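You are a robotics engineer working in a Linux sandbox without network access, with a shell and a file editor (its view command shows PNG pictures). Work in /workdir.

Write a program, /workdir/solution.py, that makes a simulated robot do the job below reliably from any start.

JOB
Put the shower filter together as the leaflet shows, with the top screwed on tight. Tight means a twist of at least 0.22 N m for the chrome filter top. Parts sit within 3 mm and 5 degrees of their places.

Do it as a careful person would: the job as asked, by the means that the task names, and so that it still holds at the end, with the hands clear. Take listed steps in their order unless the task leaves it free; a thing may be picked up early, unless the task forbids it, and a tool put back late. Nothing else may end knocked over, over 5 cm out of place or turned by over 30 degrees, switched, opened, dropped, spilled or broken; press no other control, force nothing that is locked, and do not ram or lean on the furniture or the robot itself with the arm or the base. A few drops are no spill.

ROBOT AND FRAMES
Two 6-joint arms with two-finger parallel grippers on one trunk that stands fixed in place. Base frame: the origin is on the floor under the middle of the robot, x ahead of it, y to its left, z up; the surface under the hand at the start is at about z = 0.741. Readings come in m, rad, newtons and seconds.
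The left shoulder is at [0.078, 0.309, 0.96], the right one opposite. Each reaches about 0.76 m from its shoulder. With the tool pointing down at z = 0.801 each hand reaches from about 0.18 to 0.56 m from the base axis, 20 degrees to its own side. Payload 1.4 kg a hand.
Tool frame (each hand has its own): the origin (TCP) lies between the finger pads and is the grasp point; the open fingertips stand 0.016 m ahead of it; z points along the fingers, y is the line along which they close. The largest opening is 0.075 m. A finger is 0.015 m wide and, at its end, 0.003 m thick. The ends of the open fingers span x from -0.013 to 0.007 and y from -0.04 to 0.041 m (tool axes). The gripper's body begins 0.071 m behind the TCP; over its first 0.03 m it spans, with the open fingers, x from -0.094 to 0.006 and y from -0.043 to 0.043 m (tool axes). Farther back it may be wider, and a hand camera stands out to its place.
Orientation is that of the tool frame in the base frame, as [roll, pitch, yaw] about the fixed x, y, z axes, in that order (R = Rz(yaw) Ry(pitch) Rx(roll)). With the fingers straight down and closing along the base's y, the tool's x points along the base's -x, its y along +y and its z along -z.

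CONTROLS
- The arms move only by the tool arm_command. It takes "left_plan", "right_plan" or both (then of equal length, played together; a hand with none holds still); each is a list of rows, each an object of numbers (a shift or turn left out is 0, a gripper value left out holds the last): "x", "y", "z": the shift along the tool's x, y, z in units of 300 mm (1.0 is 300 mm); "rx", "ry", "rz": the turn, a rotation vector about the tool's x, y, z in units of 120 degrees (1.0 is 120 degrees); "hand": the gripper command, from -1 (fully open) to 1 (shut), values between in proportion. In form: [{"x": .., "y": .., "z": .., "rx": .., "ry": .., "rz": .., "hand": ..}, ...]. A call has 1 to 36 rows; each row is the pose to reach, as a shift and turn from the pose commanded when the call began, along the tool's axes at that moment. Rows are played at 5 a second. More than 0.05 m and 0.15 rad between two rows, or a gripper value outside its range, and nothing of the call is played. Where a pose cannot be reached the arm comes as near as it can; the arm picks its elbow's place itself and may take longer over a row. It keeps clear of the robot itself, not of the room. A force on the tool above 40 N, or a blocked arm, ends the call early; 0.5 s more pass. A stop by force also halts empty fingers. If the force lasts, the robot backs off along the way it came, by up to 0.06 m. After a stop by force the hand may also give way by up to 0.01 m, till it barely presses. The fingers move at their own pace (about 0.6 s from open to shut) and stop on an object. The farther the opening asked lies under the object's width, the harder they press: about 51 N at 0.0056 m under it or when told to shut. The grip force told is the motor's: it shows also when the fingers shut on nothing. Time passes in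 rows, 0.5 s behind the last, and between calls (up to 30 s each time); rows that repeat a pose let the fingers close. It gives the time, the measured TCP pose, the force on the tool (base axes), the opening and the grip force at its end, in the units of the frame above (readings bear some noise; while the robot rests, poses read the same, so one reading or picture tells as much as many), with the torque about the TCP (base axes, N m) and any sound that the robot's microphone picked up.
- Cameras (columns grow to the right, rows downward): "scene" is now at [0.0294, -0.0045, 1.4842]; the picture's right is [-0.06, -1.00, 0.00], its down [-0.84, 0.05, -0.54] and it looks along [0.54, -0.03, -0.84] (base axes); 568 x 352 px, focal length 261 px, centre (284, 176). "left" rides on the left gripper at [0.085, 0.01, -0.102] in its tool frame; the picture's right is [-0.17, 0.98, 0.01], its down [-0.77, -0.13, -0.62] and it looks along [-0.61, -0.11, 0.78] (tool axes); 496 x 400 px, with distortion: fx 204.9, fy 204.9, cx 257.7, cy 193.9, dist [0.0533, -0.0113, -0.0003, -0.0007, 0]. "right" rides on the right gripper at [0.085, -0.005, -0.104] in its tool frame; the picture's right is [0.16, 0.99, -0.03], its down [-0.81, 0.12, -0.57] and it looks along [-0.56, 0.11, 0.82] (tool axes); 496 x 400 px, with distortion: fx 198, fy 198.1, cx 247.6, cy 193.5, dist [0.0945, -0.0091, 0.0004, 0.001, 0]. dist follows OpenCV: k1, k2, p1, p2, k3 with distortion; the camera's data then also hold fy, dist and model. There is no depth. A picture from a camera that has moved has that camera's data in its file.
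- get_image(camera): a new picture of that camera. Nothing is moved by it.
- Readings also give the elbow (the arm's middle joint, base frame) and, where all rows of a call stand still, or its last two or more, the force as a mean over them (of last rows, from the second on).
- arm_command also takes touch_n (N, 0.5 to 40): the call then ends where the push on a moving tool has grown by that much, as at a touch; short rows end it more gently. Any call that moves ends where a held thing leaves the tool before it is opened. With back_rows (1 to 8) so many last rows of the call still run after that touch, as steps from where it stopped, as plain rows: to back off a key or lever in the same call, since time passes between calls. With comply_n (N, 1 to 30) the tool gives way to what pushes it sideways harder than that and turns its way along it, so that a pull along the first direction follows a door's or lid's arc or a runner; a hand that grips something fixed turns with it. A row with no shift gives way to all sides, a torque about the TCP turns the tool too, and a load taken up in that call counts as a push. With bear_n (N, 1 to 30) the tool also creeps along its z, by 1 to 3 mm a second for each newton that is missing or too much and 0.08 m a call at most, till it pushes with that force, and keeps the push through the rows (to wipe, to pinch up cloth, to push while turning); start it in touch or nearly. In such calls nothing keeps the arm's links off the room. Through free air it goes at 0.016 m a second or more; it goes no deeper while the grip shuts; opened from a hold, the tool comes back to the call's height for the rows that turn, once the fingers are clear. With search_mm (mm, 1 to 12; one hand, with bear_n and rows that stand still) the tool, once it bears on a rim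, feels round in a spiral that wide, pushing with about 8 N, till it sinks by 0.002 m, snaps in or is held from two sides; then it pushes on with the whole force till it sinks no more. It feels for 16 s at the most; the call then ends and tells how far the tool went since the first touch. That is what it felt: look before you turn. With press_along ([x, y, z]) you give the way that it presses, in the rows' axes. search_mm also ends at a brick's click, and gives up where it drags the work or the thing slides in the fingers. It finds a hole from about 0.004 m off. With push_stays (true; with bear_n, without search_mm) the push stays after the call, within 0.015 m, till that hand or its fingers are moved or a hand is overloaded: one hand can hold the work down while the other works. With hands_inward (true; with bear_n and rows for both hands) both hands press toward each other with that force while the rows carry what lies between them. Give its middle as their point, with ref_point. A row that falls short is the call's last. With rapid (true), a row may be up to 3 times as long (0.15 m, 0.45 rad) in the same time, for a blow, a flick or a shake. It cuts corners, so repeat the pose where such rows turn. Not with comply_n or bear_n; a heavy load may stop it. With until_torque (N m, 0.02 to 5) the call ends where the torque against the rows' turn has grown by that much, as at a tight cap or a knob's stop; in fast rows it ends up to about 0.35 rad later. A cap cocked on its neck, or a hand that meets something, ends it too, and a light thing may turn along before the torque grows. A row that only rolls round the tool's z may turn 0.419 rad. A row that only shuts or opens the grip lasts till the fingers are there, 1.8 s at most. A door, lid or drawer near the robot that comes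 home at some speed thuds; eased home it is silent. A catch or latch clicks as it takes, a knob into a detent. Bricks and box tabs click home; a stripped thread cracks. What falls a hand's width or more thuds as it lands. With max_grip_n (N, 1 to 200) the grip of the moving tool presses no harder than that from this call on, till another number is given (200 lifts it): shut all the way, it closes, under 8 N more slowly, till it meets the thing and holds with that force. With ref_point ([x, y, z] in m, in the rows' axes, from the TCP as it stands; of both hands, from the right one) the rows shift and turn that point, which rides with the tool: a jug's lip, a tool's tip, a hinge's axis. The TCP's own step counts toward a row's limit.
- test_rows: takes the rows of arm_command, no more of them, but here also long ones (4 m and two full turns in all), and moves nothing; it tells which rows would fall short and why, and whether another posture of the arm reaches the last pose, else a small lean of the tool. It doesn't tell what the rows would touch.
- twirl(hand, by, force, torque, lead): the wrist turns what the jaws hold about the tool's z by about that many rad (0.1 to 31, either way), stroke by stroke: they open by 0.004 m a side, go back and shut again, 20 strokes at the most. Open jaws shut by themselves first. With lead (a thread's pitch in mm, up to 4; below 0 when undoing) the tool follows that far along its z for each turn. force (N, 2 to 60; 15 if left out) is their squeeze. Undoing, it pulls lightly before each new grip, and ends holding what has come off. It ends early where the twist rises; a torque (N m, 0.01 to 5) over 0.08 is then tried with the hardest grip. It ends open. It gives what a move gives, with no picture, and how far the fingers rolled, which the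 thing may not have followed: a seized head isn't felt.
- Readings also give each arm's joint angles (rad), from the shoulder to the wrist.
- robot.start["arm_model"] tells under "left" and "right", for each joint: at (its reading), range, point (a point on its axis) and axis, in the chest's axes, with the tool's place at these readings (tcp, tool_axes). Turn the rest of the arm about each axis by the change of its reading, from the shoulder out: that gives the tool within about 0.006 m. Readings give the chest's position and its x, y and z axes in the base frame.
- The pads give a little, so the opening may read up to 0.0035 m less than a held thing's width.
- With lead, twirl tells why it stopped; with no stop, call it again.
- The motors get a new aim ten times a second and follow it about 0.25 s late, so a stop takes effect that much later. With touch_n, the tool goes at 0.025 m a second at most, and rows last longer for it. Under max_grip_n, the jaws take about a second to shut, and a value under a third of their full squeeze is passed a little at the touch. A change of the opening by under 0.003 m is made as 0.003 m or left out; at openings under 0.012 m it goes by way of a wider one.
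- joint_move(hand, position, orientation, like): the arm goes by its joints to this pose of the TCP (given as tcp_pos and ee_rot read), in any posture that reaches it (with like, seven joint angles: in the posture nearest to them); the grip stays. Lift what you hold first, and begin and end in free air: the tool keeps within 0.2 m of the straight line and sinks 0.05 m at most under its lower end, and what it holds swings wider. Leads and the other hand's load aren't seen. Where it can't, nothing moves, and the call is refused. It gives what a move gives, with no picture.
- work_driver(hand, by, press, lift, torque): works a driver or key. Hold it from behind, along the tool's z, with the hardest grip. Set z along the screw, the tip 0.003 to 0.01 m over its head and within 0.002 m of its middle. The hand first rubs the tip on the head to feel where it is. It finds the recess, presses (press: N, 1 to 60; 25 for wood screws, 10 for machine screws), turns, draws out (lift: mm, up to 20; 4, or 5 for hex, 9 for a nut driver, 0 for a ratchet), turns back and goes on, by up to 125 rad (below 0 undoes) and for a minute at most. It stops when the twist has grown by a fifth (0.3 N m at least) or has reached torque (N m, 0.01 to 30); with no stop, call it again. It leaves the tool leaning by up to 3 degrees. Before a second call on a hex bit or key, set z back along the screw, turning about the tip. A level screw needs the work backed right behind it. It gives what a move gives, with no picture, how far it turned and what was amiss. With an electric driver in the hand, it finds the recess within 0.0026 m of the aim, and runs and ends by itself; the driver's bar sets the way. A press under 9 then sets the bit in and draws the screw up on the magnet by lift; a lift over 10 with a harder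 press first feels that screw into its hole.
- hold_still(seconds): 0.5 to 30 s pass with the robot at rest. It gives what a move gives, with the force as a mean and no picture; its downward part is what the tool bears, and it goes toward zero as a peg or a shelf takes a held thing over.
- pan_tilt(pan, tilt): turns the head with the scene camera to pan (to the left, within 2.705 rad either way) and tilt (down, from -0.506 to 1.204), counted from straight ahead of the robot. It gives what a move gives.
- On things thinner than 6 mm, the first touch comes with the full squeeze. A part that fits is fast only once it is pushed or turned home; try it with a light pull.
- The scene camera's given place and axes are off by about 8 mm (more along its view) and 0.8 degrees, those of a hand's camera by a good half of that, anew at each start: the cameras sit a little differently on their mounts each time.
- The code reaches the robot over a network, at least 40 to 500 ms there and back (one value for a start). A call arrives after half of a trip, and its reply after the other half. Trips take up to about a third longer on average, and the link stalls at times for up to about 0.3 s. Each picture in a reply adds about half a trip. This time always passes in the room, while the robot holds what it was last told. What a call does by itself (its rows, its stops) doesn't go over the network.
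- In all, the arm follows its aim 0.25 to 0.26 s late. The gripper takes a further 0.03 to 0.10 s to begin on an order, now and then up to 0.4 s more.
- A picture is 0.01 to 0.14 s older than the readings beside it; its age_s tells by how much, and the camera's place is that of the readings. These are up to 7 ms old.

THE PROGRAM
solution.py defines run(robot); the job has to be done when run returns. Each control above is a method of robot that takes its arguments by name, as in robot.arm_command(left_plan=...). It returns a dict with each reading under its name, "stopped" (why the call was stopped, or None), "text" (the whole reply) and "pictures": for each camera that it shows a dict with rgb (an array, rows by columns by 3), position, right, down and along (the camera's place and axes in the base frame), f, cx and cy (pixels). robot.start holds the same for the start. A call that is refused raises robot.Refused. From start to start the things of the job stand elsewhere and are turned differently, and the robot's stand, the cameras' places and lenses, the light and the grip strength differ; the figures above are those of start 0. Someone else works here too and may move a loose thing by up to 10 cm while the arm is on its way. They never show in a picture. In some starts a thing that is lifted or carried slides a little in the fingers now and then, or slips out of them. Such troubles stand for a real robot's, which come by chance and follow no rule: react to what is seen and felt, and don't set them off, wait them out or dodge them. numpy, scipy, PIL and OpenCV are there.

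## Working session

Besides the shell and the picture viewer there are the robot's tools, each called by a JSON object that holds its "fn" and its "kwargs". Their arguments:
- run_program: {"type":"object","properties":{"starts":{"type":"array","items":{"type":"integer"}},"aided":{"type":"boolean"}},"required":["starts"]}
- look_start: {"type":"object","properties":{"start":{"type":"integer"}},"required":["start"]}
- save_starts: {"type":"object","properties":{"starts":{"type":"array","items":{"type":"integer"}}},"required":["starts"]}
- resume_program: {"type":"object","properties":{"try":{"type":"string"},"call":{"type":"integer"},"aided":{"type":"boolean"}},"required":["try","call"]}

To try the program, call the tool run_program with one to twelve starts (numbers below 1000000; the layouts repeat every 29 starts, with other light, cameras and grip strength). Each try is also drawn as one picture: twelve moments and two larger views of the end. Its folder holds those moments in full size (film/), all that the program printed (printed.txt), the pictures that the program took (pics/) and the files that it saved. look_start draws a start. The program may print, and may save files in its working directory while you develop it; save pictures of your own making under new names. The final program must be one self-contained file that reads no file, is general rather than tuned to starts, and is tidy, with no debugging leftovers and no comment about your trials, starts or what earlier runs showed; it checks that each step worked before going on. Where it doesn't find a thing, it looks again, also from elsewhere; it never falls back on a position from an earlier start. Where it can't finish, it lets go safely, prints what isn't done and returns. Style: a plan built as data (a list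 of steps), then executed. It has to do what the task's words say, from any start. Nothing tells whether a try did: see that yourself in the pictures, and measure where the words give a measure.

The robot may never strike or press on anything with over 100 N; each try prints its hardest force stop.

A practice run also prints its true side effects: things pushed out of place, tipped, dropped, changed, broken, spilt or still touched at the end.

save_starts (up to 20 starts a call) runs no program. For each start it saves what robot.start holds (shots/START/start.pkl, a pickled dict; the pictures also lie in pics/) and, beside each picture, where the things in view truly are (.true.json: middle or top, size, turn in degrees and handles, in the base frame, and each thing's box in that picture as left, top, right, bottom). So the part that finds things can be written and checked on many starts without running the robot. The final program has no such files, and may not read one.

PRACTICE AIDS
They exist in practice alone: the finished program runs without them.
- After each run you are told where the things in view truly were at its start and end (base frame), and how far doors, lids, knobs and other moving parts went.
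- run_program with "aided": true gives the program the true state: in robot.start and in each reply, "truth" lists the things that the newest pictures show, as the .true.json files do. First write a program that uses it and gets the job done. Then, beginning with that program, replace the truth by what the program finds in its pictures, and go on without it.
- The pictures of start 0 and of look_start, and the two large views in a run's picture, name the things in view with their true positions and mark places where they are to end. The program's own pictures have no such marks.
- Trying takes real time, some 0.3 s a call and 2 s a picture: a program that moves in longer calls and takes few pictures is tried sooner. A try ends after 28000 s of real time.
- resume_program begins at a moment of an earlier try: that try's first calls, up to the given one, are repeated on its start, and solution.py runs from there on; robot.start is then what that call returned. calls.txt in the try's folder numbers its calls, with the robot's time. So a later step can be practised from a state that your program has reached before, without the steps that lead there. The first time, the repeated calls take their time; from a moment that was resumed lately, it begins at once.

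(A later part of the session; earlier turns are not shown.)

View /workdir/view/z.png

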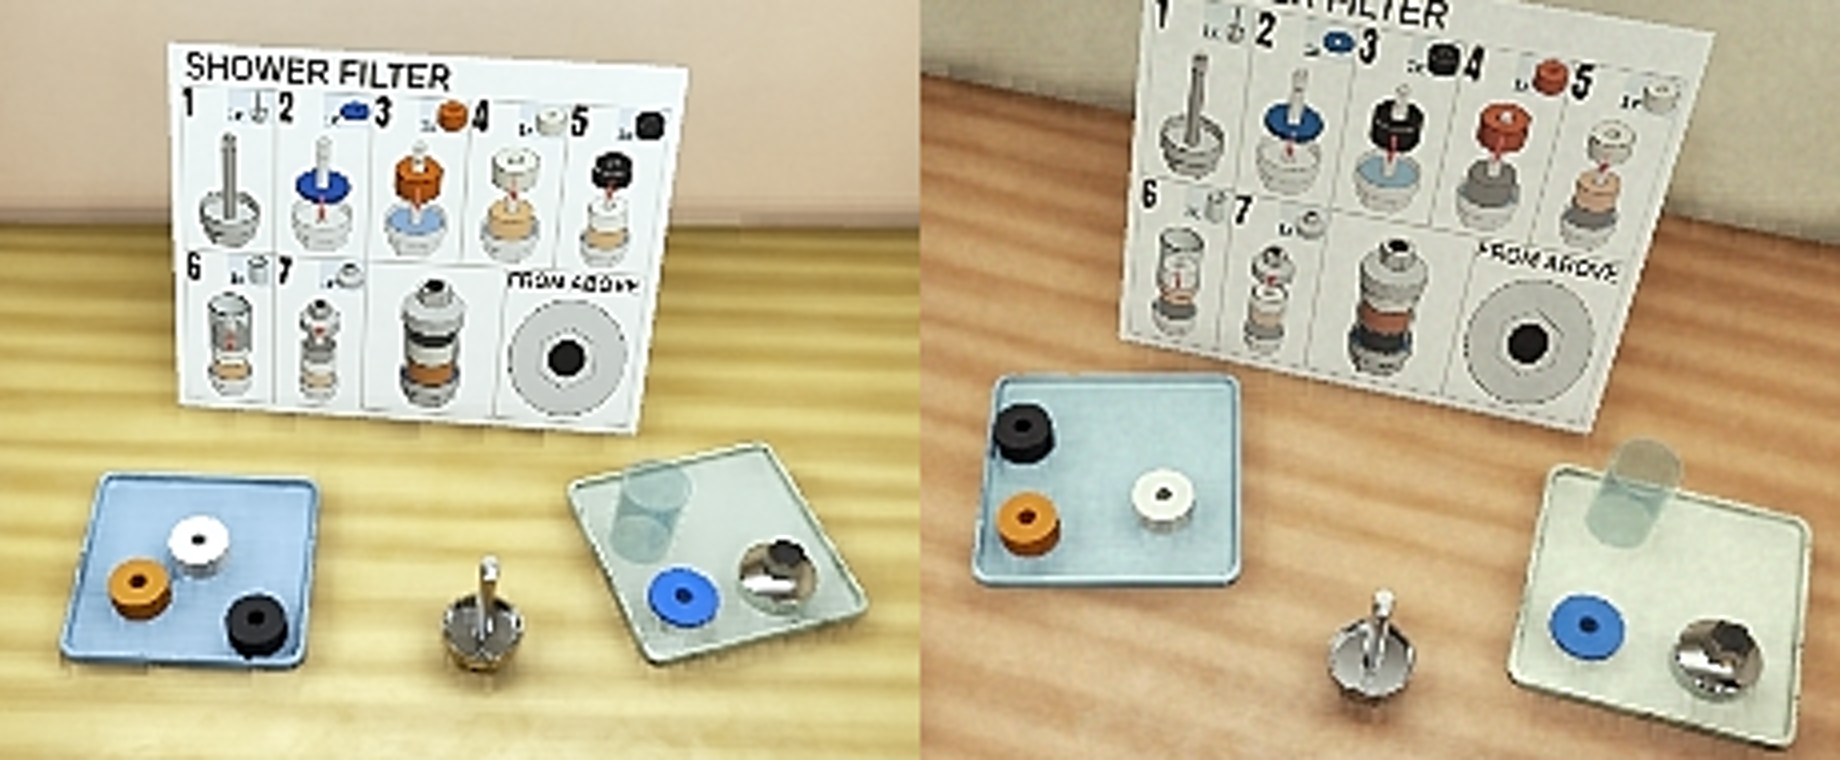

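```bash
cd /workdir; cat > dev/base.py <<'E'
import numpy as np, cv2, pickle, time
from scipy.spatial.transform import Rotation as Rot
np.set_printoptions(precision=4, suppress=True, linewidth=160)
def rotv(v): return Rot.from_rotvec(v).as_matrix()
def logr(R): return Rot.from_matrix(R).as_rotvec()
DOWN=np.diag([-1.,1,-1])
def tool_R(yaw, lean=0.0, side=0.0):
    return rotv([0,0,yaw])@rotv([0,-lean,0])@rotv([side,0,0])@DOWN
class Kin:
    def __init__(s,start,hand):
        m=start['arm_model'][hand]; k=[0,1,3,4,5,6]
        s.q0=np.array(m['at'])[k]; s.rng=np.array(m['range'])[k]
        c=np.array(start['chest position'])
        s.pt=np.array(m['point'])[k]+c; a=np.array(m['axis'])[k]; s.ax=a/np.linalg.norm(a,axis=1)[:,None]
        s.p0=np.array(m['tcp'])+c; u,_,v=np.linalg.svd(np.array(m['tool_axes']).T); s.R0=u@v
    def fk(s,q,jac=False):
        R=np.eye(3);t=np.zeros(3);A=[];P=[]
        for i in range(6):
            A.append(R@s.ax[i]);P.append(R@s.pt[i]+t)
            Ri=cv2.Rodrigues(s.ax[i]*(q[i]-s.q0[i]))[0]
            t=t+R@(s.pt[i]-Ri@s.pt[i]);R=R@Ri
        p=R@s.p0+t;R=R@s.R0
        if jac:
            A=np.array(A);P=np.array(P)
            return p,R,np.vstack([np.cross(A,p-P).T,A.T])
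        return p,R
    def ik(s,p,R,q=None):
        q=s.q0.copy() if q is None else np.array(q,float)
        for _ in range(80):
            pp,RR,J=s.fk(q,True);e=np.r_[p-pp,0.2*logr(R@RR.T)]
            if np.linalg.norm(e)<1e-5:break
            J=J*np.r_[1,1,1,.2,.2,.2][:,None]
            d=np.linalg.solve(J.T@J+1e-4*np.eye(6),J.T@e)
            d*=min(1,0.4/np.abs(d).max());q=np.clip(q+d,s.rng[:,0],s.rng[:,1])
        return q,np.linalg.norm(e)
class Arm:
    def __init__(s,robot,hand):
        s.robot=robot;s.hand=hand;s.kin=Kin(robot.start,hand) if 'arm_model' in robot.start else None;s.take(robot.start);s.cp=s.p.copy();s.cR=s.R.copy()
    def take(s,r):
        h=s.hand;s.r=r
        s.p=np.array(r[h+'_tcp_pos']);s.R=Rot.from_euler('xyz',r[h+'_ee_rot']).as_matrix()
        s.f=np.array(r[h+'_wrist_force']);s.tq=np.array(r[h+'_torque']);s.open=r[h+'_opening'];s.q=np.array(r[h+'_joint angles'])[[0,1,3,4,5,6]]
    def row(s,p,R,g=None):
        d=s.cR.T@(p-s.cp)/0.3;w=logr(s.cR.T@R)/np.radians(120)
        r=dict(zip(['x','y','z','rx','ry','rz'],map(float,np.r_[d,w])))
        if g is not None:r['hand']=float(g)
        return r
    def move(s,p=None,R=None,g=None,step=0.03,hold=0,**kw):
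        p=s.cp if p is None else np.array(p,float);R=s.cR if R is None else R
        w=logr(s.cR.T@R);n=int(max(1,np.ceil(np.linalg.norm(p-s.cp)/step),np.ceil(np.linalg.norm(w)/0.12)))
        rows=[s.row(s.cp+(p-s.cp)*min(k,n)/n,s.cR@rotv(w*min(k,n)/n),g) for k in range(1,n+1+hold)]
        r=s.robot.arm_command(**{s.hand+'_plan':rows},**kw);s.take(r);s.cp=p.copy();s.cR=R.copy()
        print(s.hand,'t',r['clock'],'cmd',p,'err',(s.p-p)*1000,'rot',np.degrees(logr(s.R@R.T)).round(2),'f',s.f,'open',s.open,r['stopped'],list(r.get('pictures',{})))
        return r
E
cat > dev/e1.py <<'E'
def run(robot):
    L=Arm(robot,'left');R=Arm(robot,'right')
    T={t['name']:t for t in robot.start['truth']}
    print(T.keys())
    t0=time.time()
    r=R.move(R.cp+[0,0,-0.01]);print(r['text'],r.keys(),time.time()-t0)
    t0=time.time();r=robot.get_image(camera='right');print(r['text'],r.keys(),time.time()-t0)
    def go(A,name,dz,back,lean):
        c=np.array(T[name]['centre']);c[2]=T[name]['foot_top_z'][1]
        sh=A.kin.pt[0];yaw=np.arctan2(c[1]-sh[1],c[0]-sh[0])
        d=np.array([np.cos(yaw),np.sin(yaw),0])
        A.move(c+[0,0,dz]-d*back,tool_R(yaw,np.radians(lean)),hold=2)
        r=robot.get_image(camera=A.hand)
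        print(name,A.q)
    for n in ['blue sealing washer','chrome filter top','clear filter shell']:
        go(R,n,0.12,0,10);go(R,n,0.035,0,10);R.move(R.cp+[0,0,0.1])
    n='chrome filter foot'
    go(R,n,0.08,0,10);go(R,n,0.03,0,10);go(R,n,0.0,0,25);go(R,n,-0.04,0,25);R.move(R.cp+[0,0,0.1])
    R.move([0.3,-0.4,0.95],tool_R(0))
    for n in ['mineral cartridge','cotton cartridge','carbon cartridge']:
        go(L,n,0.10,0,10);go(L,n,0.03,0,10);L.move(L.cp+[0,0,0.1])
    L.move([0.6,0.08,0.95],tool_R(-0.3,0.6),hold=2);robot.get_image(camera='left')
E
cat dev/base.py dev/e1.py > solution.py
```

```text
(no output)
```

{"fn": "run_program", "kwargs": {"starts": [6], "aided": true}}

```text
start 6: the program ran to its end; ended at 54 s after 44 calls; force stops 0; side effects: none; picture: runs/004_start6/film.png
truly, at the start (base frame, m): chrome filter foot middle [0.43, -0.014, 0.786], turned -143.0 degrees; blue sealing washer middle [0.453, -0.177, 0.751], turned -64.0 degrees; mineral cartridge middle [0.459, 0.173, 0.751], turned -120.0 degrees; cotton cartridge middle [0.544, 0.156, 0.751], turned -134.0 degrees; carbon cartridge middle [0.452, 0.103, 0.751], turned 24.0 degrees; clear filter shell middle [0.539, -0.159, 0.773], turned -168.0 degrees; chrome filter top middle [0.466, -0.271, 0.759], turned 52.0 degrees; green filter tray middle [0.5, -0.229, 0.741], turned -89.0 degrees; blue cartridge tray middle [0.493, 0.171, 0.741], turned -82.0 degrees
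truly, at the end (base frame, m): chrome filter foot middle [0.43, -0.014, 0.786], turned -143.0 degrees; blue sealing washer middle [0.453, -0.177, 0.751], turned -64.0 degrees; mineral cartridge middle [0.459, 0.173, 0.751], turned -120.0 degrees; cotton cartridge middle [0.544, 0.156, 0.751], turned -134.0 degrees; carbon cartridge middle [0.452, 0.103, 0.751], turned 24.0 degrees; clear filter shell middle [0.539, -0.159, 0.773], turned -168.0 degrees; chrome filter top middle [0.466, -0.271, 0.759], turned 52.0 degrees; filter leaflet middle [0.742, 0.024, 0.86], turned -99.0 degrees; blue cartridge tray middle [0.493, 0.171, 0.741], turned -82.0 degrees; green filter tray middle [0.5, -0.229, 0.741], turned -89.0 degrees
right t 22.1 cmd [ 0.43  -0.014  0.917] err [ -5.6  -6.9 -16.7] rot [ 0.04  0.28 -0.44] f [2.6 3.2 0.9] open 0.075 None []
chrome filter foot [0.653 0.799 1.009 1.161 1.569 0.003]
right t 23.9 cmd [ 0.43  -0.014  0.867] err [-2.6 -4.2 -2.9] rot [ 0.85 -0.97 -0.46] f [0.4 0.5 0.3] open 0.075 None []
chrome filter foot [0.653 0.799 1.155 0.99  1.569 0.003]
right t 25.8 cmd [ 0.43  -0.014  0.837] err [ -5.3  -6.5 -16.3] rot [-0.26  0.4  -0.75] f [ 1.8  1.1 -0.2] open 0.075 None []
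chrome filter foot [0.654 0.63  1.656 0.426 1.576 0.009]
right t 27.6 cmd [ 0.43  -0.014  0.797] err [-2.1 -3.8 -4.6] rot [ 0.64 -0.79 -0.81] f [0.5 0.3 1.2] open 0.075 None []
chrome filter foot [0.654 0.682 1.703 0.302 1.576 0.01 ]
right t 29.3 cmd [ 0.43  -0.014  0.897] err [ -7.   -7.8 -21.6] rot [-0.56  0.6  -0.74] f [-0.6 -0.1 -0.8] open 0.075 None []
right t 32.8 cmd [ 0.3  -0.4   0.95] err [-11.4  -2.2 -14.8] rot [ 0.37 -0.52 -1.12] f [-2.2  2.4 -2.3] open 0.075 None []
left t 36.5 cmd [0.459 0.173 0.862] err [-4.5  1.6  2.3] rot [-0.08  0.42 -0.06] f [-3.4  2.  -1.2] open 0.075 None []
mineral cartridge [ 0.307  0.621  1.454  0.897  1.567 -0.002]
left t 38.4 cmd [0.459 0.173 0.792] err [ 2.6 -0.6  7.4] rot [-0.34 -0.4  -0.01] f [ 0.2 -1.2  1.8] open 0.075 None []
mineral cartridge [0.307 0.726 1.552 0.679 1.567 0.   ]
left t 40.1 cmd [0.459 0.173 0.892] err [-2.2  1.5 -8.7] rot [ 0.18  1.24 -0.01] f [-0.8  0.6 -1.7] open 0.075 None []
left t 42.0 cmd [0.544 0.156 0.862] err [ 0.8 -1.5  3.8] rot [-0.09 -0.6  -0.01] f [-7.6  1.  -0.5] open 0.075 None []
cotton cartridge [0.291 1.096 0.599 1.264 1.573 0.002]
left t 43.9 cmd [0.544 0.156 0.792] err [ 3.3 -1.6 10.4] rot [-0.37 -0.93 -0.04] f [1.2 0.4 2.2] open 0.075 None []
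cotton cartridge [0.29  1.103 0.836 1.009 1.569 0.   ]
left t 45.7 cmd [0.544 0.156 0.892] err [-1.1 -1.9  5.5] rot [-0.03 -0.8   0.01] f [-3.2  0.1  0.3] open 0.075 None []
left t 47.5 cmd [0.452 0.103 0.862] err [ 0.3  1.2 -5.4] rot [ 0.29  0.78 -0.13] f [ 2.5 -1.  -0.4] open 0.075 None []
carbon cartridge [ 0.463  0.735  1.297  0.949  1.567 -0.005]
left t 49.5 cmd [0.452 0.103 0.792] err [ 2.1 -0.7  6.7] rot [-0.3  -0.39 -0.13] f [-0.4  0.2  1.7] open 0.075 None []
carbon cartridge [ 0.464  0.799  1.424  0.735  1.567 -0.003]
left t 51.2 cmd [0.452 0.103 0.892] err [-1.4  2.2 -8.4] rot [ 0.37  0.94 -0.13] f [-0.9  0.9 -1.5] open 0.075 None []
left t 53.5 cmd [0.6  0.08 0.95] err [-2.5 -0.4  4.5] rot [-0.02 -0.12 -0.59] f [-5.1  1.8 -1.7] open 0.075 None []
```

```bash
cd /workdir; head -c 5000 runs/004_start6/printed.txt; ls runs/004_start6 runs/004_start6/pics runs/004_start6/film; head -20 runs/004_start6/calls.txt
```

```text
dict_keys(['chrome filter foot', 'blue sealing washer', 'mineral cartridge', 'cotton cartridge', 'carbon cartridge', 'clear filter shell', 'chrome filter top', 'green filter tray', 'blue cartridge tray'])
right t 0.8 cmd [ 0.261  -0.4649  0.9816] err [0.3 0.4 1.8] rot [0.   0.11 0.11] f [ 1.4 -0.7  1.2] open 0.075 None []
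clock: 0.8
left_tcp_pos: [0.2656, 0.4616, 0.9646]
left_ee_rot: [3.129, 0.0, -3.136]
left_wrist_force: [0.5, 0.6, 0.2]
left_torque: [-0.01, 0.0, 0.01]
left_opening: 0.075
left_finger_force: 0.0
left_joint angles: [-0.569, 0.093, 0.0, 1.789, 1.253, 1.581, -0.564]
left_elbow: [0.0968, 0.324, 1.2233]
right_tcp_pos: [0.2613, -0.4645, 0.9834]
right_ee_rot: [-3.131, -0.007, 3.138]
right_wrist_force: [1.4, -0.7, 1.2]
right_torque: [0.02, 0.02, 0.01]
right_opening: 0.075
right_finger_force: 0.1
right_joint angles: [-0.585, 0.087, 0.0, 1.721, 1.332, 1.583, -0.581]
right_elbow: [0.096, -0.324, 1.2229]
right joints allow a turn about the tool's z of: [2.793, -1.396]
chest position: [-0.0001, -0.0, 0.96]
chest axes: [[1.0, 0.0, 0.0], [0.0, 1.0, 0.0], [0.0, 0.0, 1.0]]
head pan, tilt: [-0.159, 0.969] dict_keys(['stopped', 'text', 'clock', 'left_tcp_pos', 'left_ee_rot', 'left_wrist_force', 'left_torque', 'left_opening', 'left_finger_force', 'left_joint angles', 'left_elbow', 'right_tcp_pos', 'right_ee_rot', 'right_wrist_force', 'right_torque', 'right_opening', 'right_finger_force', 'right_joint angles', 'right_elbow', "right joints allow a turn about the tool's z of", 'chest position', 'chest axes', 'head pan, tilt', 'truth', 'pictures']) 0.5360865592956543
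taken dict_keys(['stopped', 'text', 'taken', 'truth', 'pictures']) 0.5196516513824463
right t 4.8 cmd [ 0.453 -0.177  0.873] err [-4.3 -2.2  1.7] rot [0.08 0.42 0.34] f [-2.4 -1.4 -0.9] open 0.075 None []
blue sealing washer [ 0.3    0.585  1.471  0.918  1.566 -0.009]
right t 6.7 cmd [ 0.453 -0.177  0.788] err [2.6 1.1 6.7] rot [ 0.5  -0.53  0.31] f [ 1.2 -0.1  0.9] open 0.075 None []
blue sealing washer [ 0.302  0.709  1.604  0.642  1.566 -0.005]
right t 8.4 cmd [ 0.453 -0.177  0.888] err [ -3.6  -1.1 -10.1] rot [-0.09  1.33  0.24] f [-0.4 -1.4 -1.2] open 0.075 None []
right t 10.3 cmd [ 0.466 -0.271  0.897] err [-2.6  0.9 -8. ] rot [-0.1   1.    0.19] f [ 0.1  0.2 -0.7] open 0.075 None []
chrome filter top [ 0.075  0.571  1.436  0.977  1.571 -0.002]
right t 12.3 cmd [ 0.466 -0.271  0.812] err [2.  1.4 6.9] rot [ 0.02 -0.77  0.3 ] f [-0.7  0.5  1.9] open 0.075 None []
chrome filter top [ 0.075  0.648  1.604  0.703  1.571 -0.002]
right t 14.0 cmd [ 0.466 -0.271  0.912] err [-2.2  1.7 -9.8] rot [-0.11  1.11  0.3 ] f [-1.7 -0.2 -1.4] open 0.075 None []
right t 15.8 cmd [ 0.539 -0.159  0.926] err [-5.4 -8.5  4.7] rot [ 0.53 -1.13 -0.97] f [-3.8 -1.2 -0.2] open 0.075 None []
clear filter shell [0.272 1.084 0.358 1.506 1.567 0.002]
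right t 17.7 cmd [ 0.539 -0.159  0.841] err [-5.9 -8.2 -6.8] rot [ 0.11  0.36 -0.97] f [4.7 0.7 0. ] open 0.075 None []
clear filter shell [0.272 1.007 0.895 1.072 1.567 0.003]
right t 19.7 cmd [ 0.539 -0.159  0.941] err [-6.4 -8.8 -6.1] rot [ 0.55 -1.18 -0.97] f [-2.9 -1.1 -0.6] open 0.075 None []
right t 22.1 cmd [ 0.43  -0.014  0.917] err [ -5.6  -6.9 -16.7] rot [ 0.04  0.28 -0.44] f [2.6 3.2 0.9] open 0.075 None []
chrome filter foot [0.653 0.799 1.009 1.161 1.569 0.003]
right t 23.9 cmd [ 0.43  -0.014  0.867] err [-2.6 -4.2 -2.9] rot [ 0.85 -0.97 -0.46] f [0.4 0.5 0.3] open 0.075 None []
chrome filter foot [0.653 0.799 1.155 0.99  1.569 0.003]
right t 25.8 cmd [ 0.43  -0.014  0.837] err [ -5.3  -6.5 -16.3] rot [-0.26  0.4  -0.75] f [ 1.8  1.1 -0.2] open 0.075 None []
chrome filter foot [0.654 0.63  1.656 0.426 1.576 0.009]
right t 27.6 cmd [ 0.43  -0.014  0.797] err [-2.1 -3.8 -4.6] rot [ 0.64 -0.79 -0.81] f [0.5 0.3 1.2] open 0.075 None []
chrome filter foot [0.654 0.682 1.703 0.302 1.576 0.01 ]
right t 29.3 cmd [ 0.43  -0.014  0.897] err [ -7.   -7.8 -21.6] rot [-0.56  0.6  -0.74] f [-0.6 -0.1 -0.8] open 0.075 None []
right t 32.8 cmd [ 0.3  -0.4   0.95] err [-11.4  -2.2 -14.8] rot [ 0.37 -0.52 -1.12] f [-2.2  2.4 -2.3] open 0.075 None []
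left t 36.5 cmd [0.459 0.173 0.862] err [-4.5  1.6  2.3] rot [-0.08  0.42 -0.06] f [-3.4  2.  -1.2] open 0.075 None []
mineral cartridge [ 0.307  0.621  1.454  0.897  1.567 -0.002]
left t 38.4 cmd [0.459 0.173 0.792] err [ 2.6 -0.6  7.4] rot [-0.34 -0.4  -0.01] f [ 0.2 -1.2  1.8] open 0.075 None []
mineral cartridge [0.307 0.726 1.552 0.679 1.567 0.   ]
left t 40.1 cmd [0.459 0.173 0.892] err [-2.2  1.5 -8.7] rot [ 0.18  1.24 -0.01] f [-0.8  0.6 -1.7] open 0.075 None []
left t 42.0 cmd [0.544 0.156 0.862] err [ 0.8 -1.5  3.8] rot [-0.09 -0.6  -0.01] f [-7.6  1.  -0.5] open 0.075 None []
cotton cartridge [0.291 1.096 0.599 1.264 1.573 0.002]
left t 43.9 cmd [0.544 0.156 0.792] err [ 3.3 -1.6 10.4] rot [-0.37 -0.93 -0.04] f [1.2 0.4 2.2] open 0.075 None []
cotton cartridge [0.29  1.103 0.836 1.009 1.569 0.   ]
left t 45.7 cmd [0.544 0.156 0.892] err [-1.1 -1.9  5.5] rot [-0.03 -0.8   0.01] runs/004_start6:
calls.txt
film
film.png
pics
printed.txt
solution.py

runs/004_start6/film:
00_0s.png
01_7s.png
02_12s.png
03_18s.png
04_24s.png
05_29s.png
06_29s.png
07_36s.png
08_42s.png
09_48s.png
10_54s.png
11_54s.png

runs/004_start6/pics:
000_left.json
000_left.png
000_right.json
000_right.png
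000_scene.json
000_scene.png
002_right.json
002_right.png
004_right.json
004_right.png
007_right.json
007_right.png
010_right.json
010_right.png
013_right.json
013_right.png
016_right.json
016_right.png
019_right.json
019_right.png
022_right.json
022_right.png
025_right.json
025_right.png
027_right.json
027_right.png
029_right.json
029_right.png
035_left.json
035_left.png
037_left.json
037_left.png
041_left.json
041_left.png
043_left.json
043_left.png
047_left.json
047_left.png
049_left.json
049_left.png
053_left.json
053_left.png
1 0.8 s arm_command
2 1.0 s get_image
3 4.8 s arm_command
4 4.9 s get_image
5 6.7 s arm_command
6 6.9 s get_image
7 8.4 s arm_command
8 10.3 s arm_command
9 10.5 s get_image
10 12.3 s arm_command
11 12.4 s get_image
12 14.0 s arm_command
13 15.8 s arm_command
14 16.0 s get_image
15 17.7 s arm_command
16 17.9 s get_image
17 19.7 s arm_command
18 22.1 s arm_command
19 22.3 s get_image
20 23.9 s arm_command
```

View /workdir/runs/004_start6/film.png

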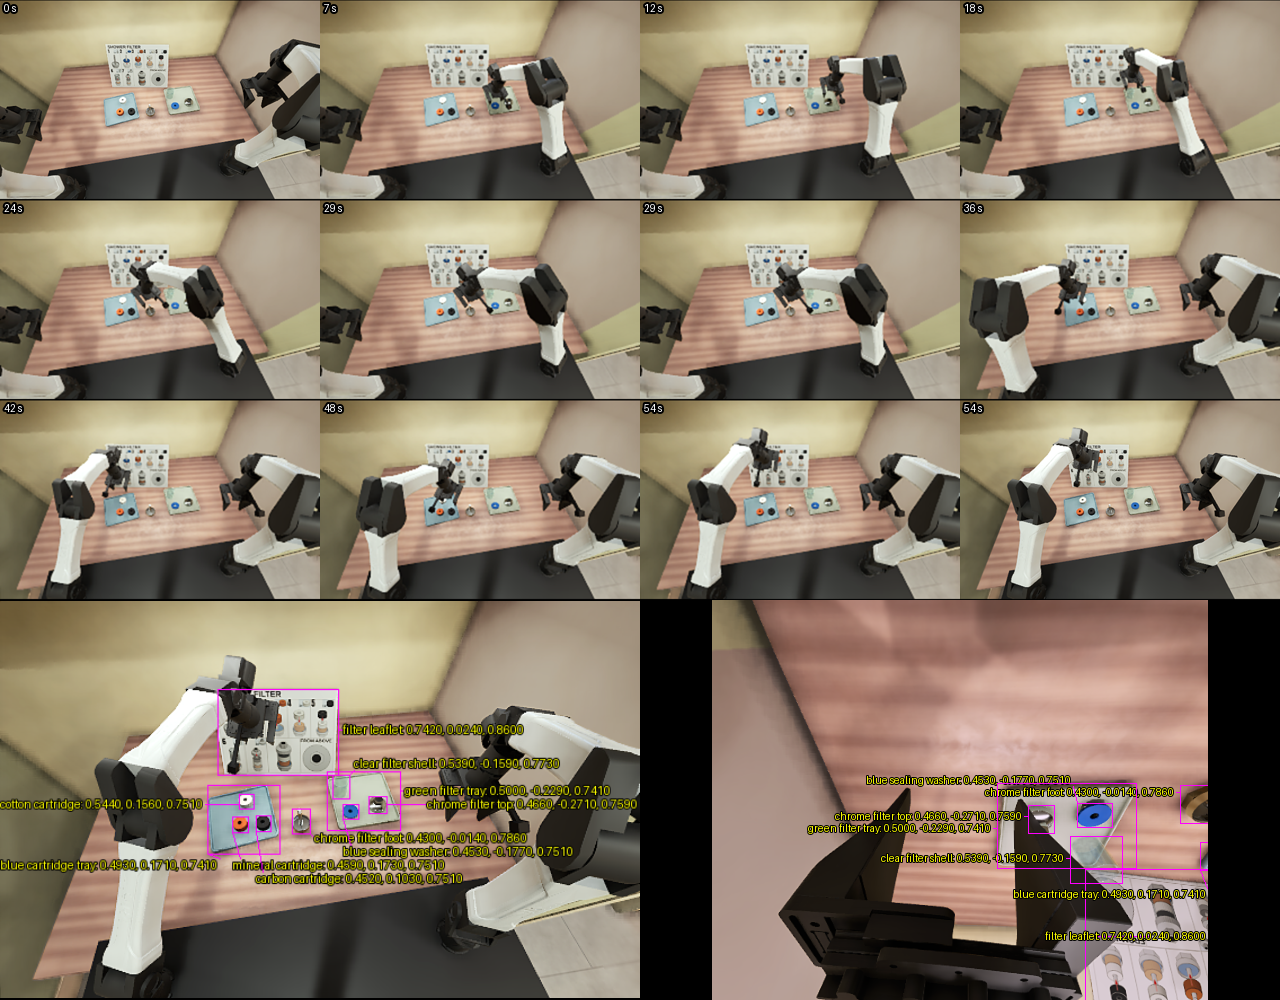

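```bash
cd /workdir; cat > dev/mont.py <<'E'
import sys,cv2,numpy as np,glob,os
# usage: mont.py out cols scale [crop x0,y0,x1,y1] files...
out,cols,sc=sys.argv[1],int(sys.argv[2]),float(sys.argv[3]);fs=sys.argv[4:]
crop=None
if ',' in fs[0]: crop=list(map(int,fs[0].split(',')));fs=fs[1:]
ims=[]
for f in fs:
    im=cv2.imread(f)
    if crop: im=im[crop[1]:crop[3],crop[0]:crop[2]]
    if f.endswith('left.png') or f.endswith('right.png'): im=im[::-1,::-1]
    im=cv2.resize(im,None,fx=sc,fy=sc,interpolation=cv2.INTER_CUBIC if sc>1 else cv2.INTER_AREA)
    cv2.putText(im,os.path.basename(f)[:-4],(3,14),0,0.5,(0,0,0),3);cv2.putText(im,os.path.basename(f)[:-4],(3,14),0,0.5,(0,255,255),1);ims.append(im)
H=max(i.shape[0] for i in ims);W=max(i.shape[1] for i in ims)
ims=[cv2.copyMakeBorder(i,0,H-i.shape[0],0,W-i.shape[1],0) for i in ims]
while len(ims)%cols: ims.append(ims[0]*0)
cv2.imwrite(out,np.vstack([np.hstack(ims[i:i+cols]) for i in range(0,len(ims),cols)]))
E
P=runs/004_start6/pics; python3 dev/mont.py view/a.png 3 1.2 $P/0{04,07,10,13,16,19,22,25,27}_right.png;  python3 dev/mont.py view/b.png 3 1.2 $P/029_right.png $P/0{35,37,41,43,47,49,53}_left.png
```

```text
(no output)
```

View /workdir/view/a.png

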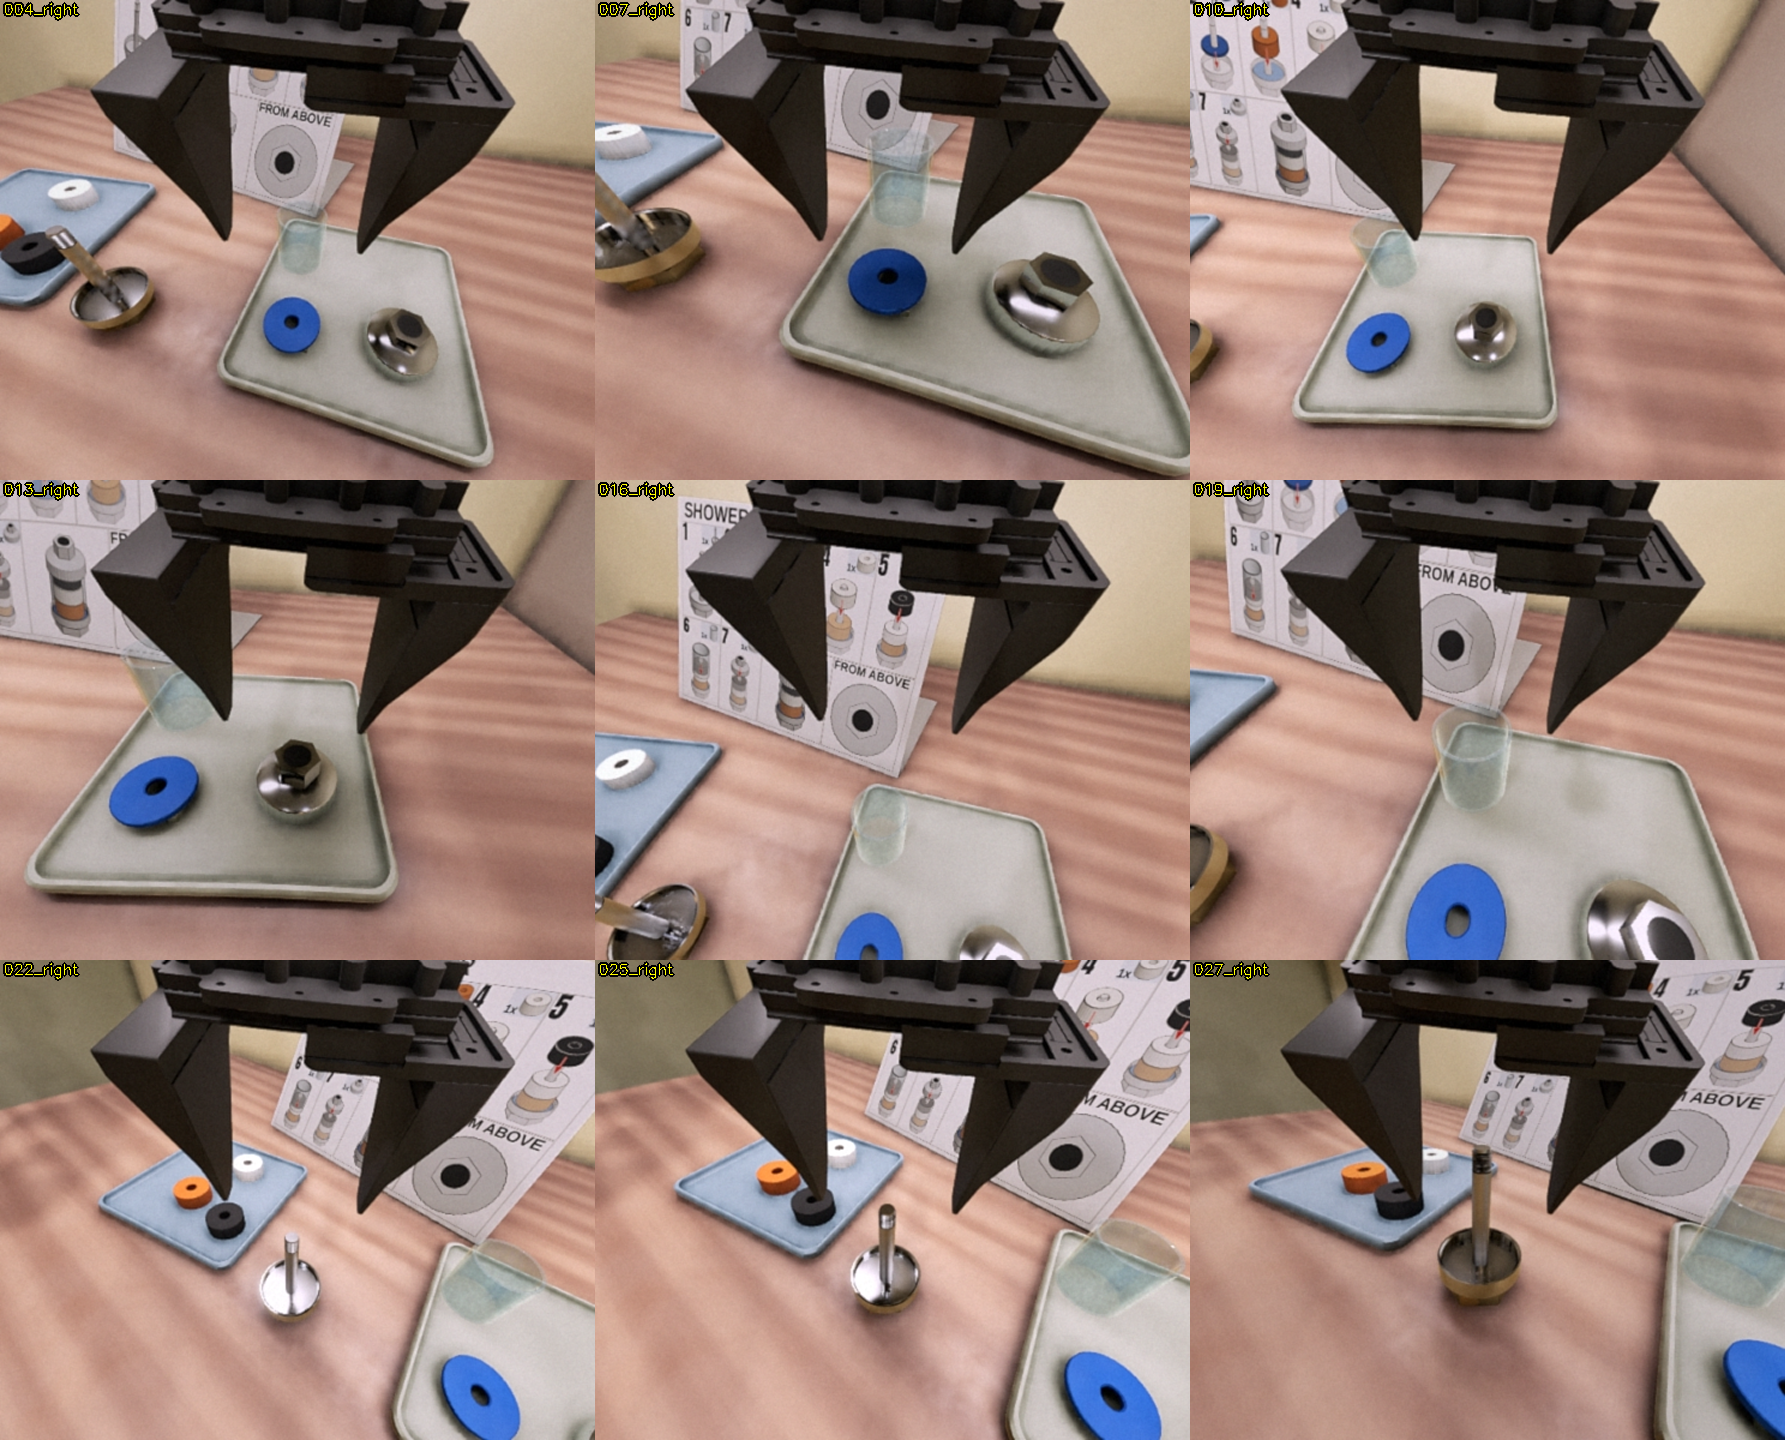

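View /workdir/view/b.png

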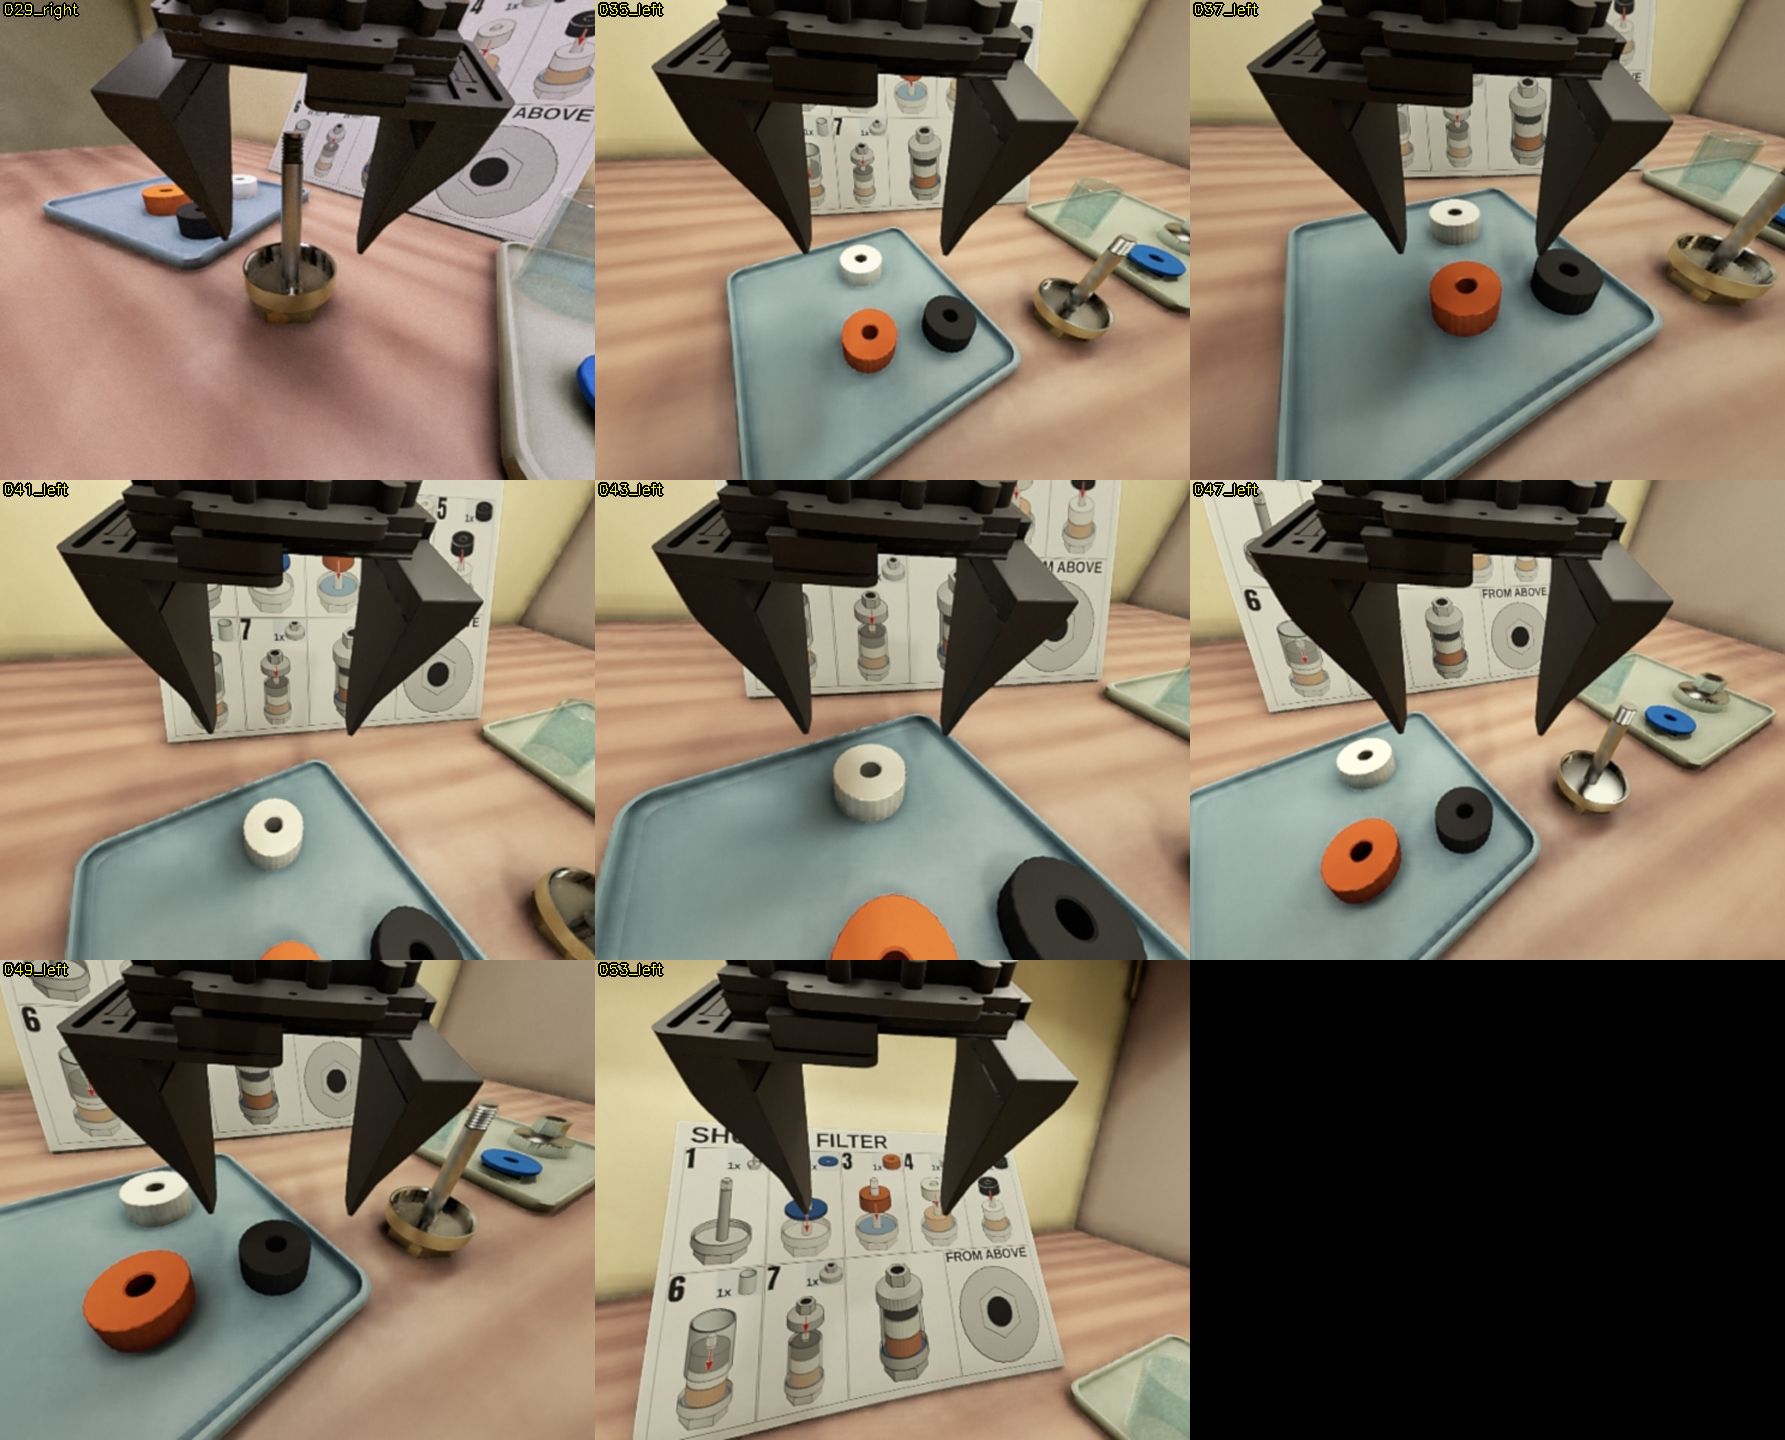

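```bash
cd /workdir; P=runs/004_start6/pics; python3 - <<'E'
import cv2,numpy as np
P='runs/004_start6/pics/'
def cr(f,x,y,w,h,s=5):
    im=cv2.imread(P+f)[::-1,::-1][y:y+h,x:x+w]
    im=(255*(im/255.)**0.75).astype(np.uint8)
    return cv2.resize(im,None,fx=s,fy=s,interpolation=cv2.INTER_CUBIC)
a=np.hstack([cr('029_right.png',190,100,110,180),cr('049_left.png',310,100,120,180),cr('053_left.png',60,150,140,180)])
b=np.hstack([cr('007_right.png',200,190,230,120),cr('013_right.png',180,190,140,120)])
cv2.imwrite('view/z.png',np.vstack([a,b]))
cv2.imwrite('view/z2.png',cr('053_left.png',30,130,370,270,5))
E
```

```text
(no output)
```

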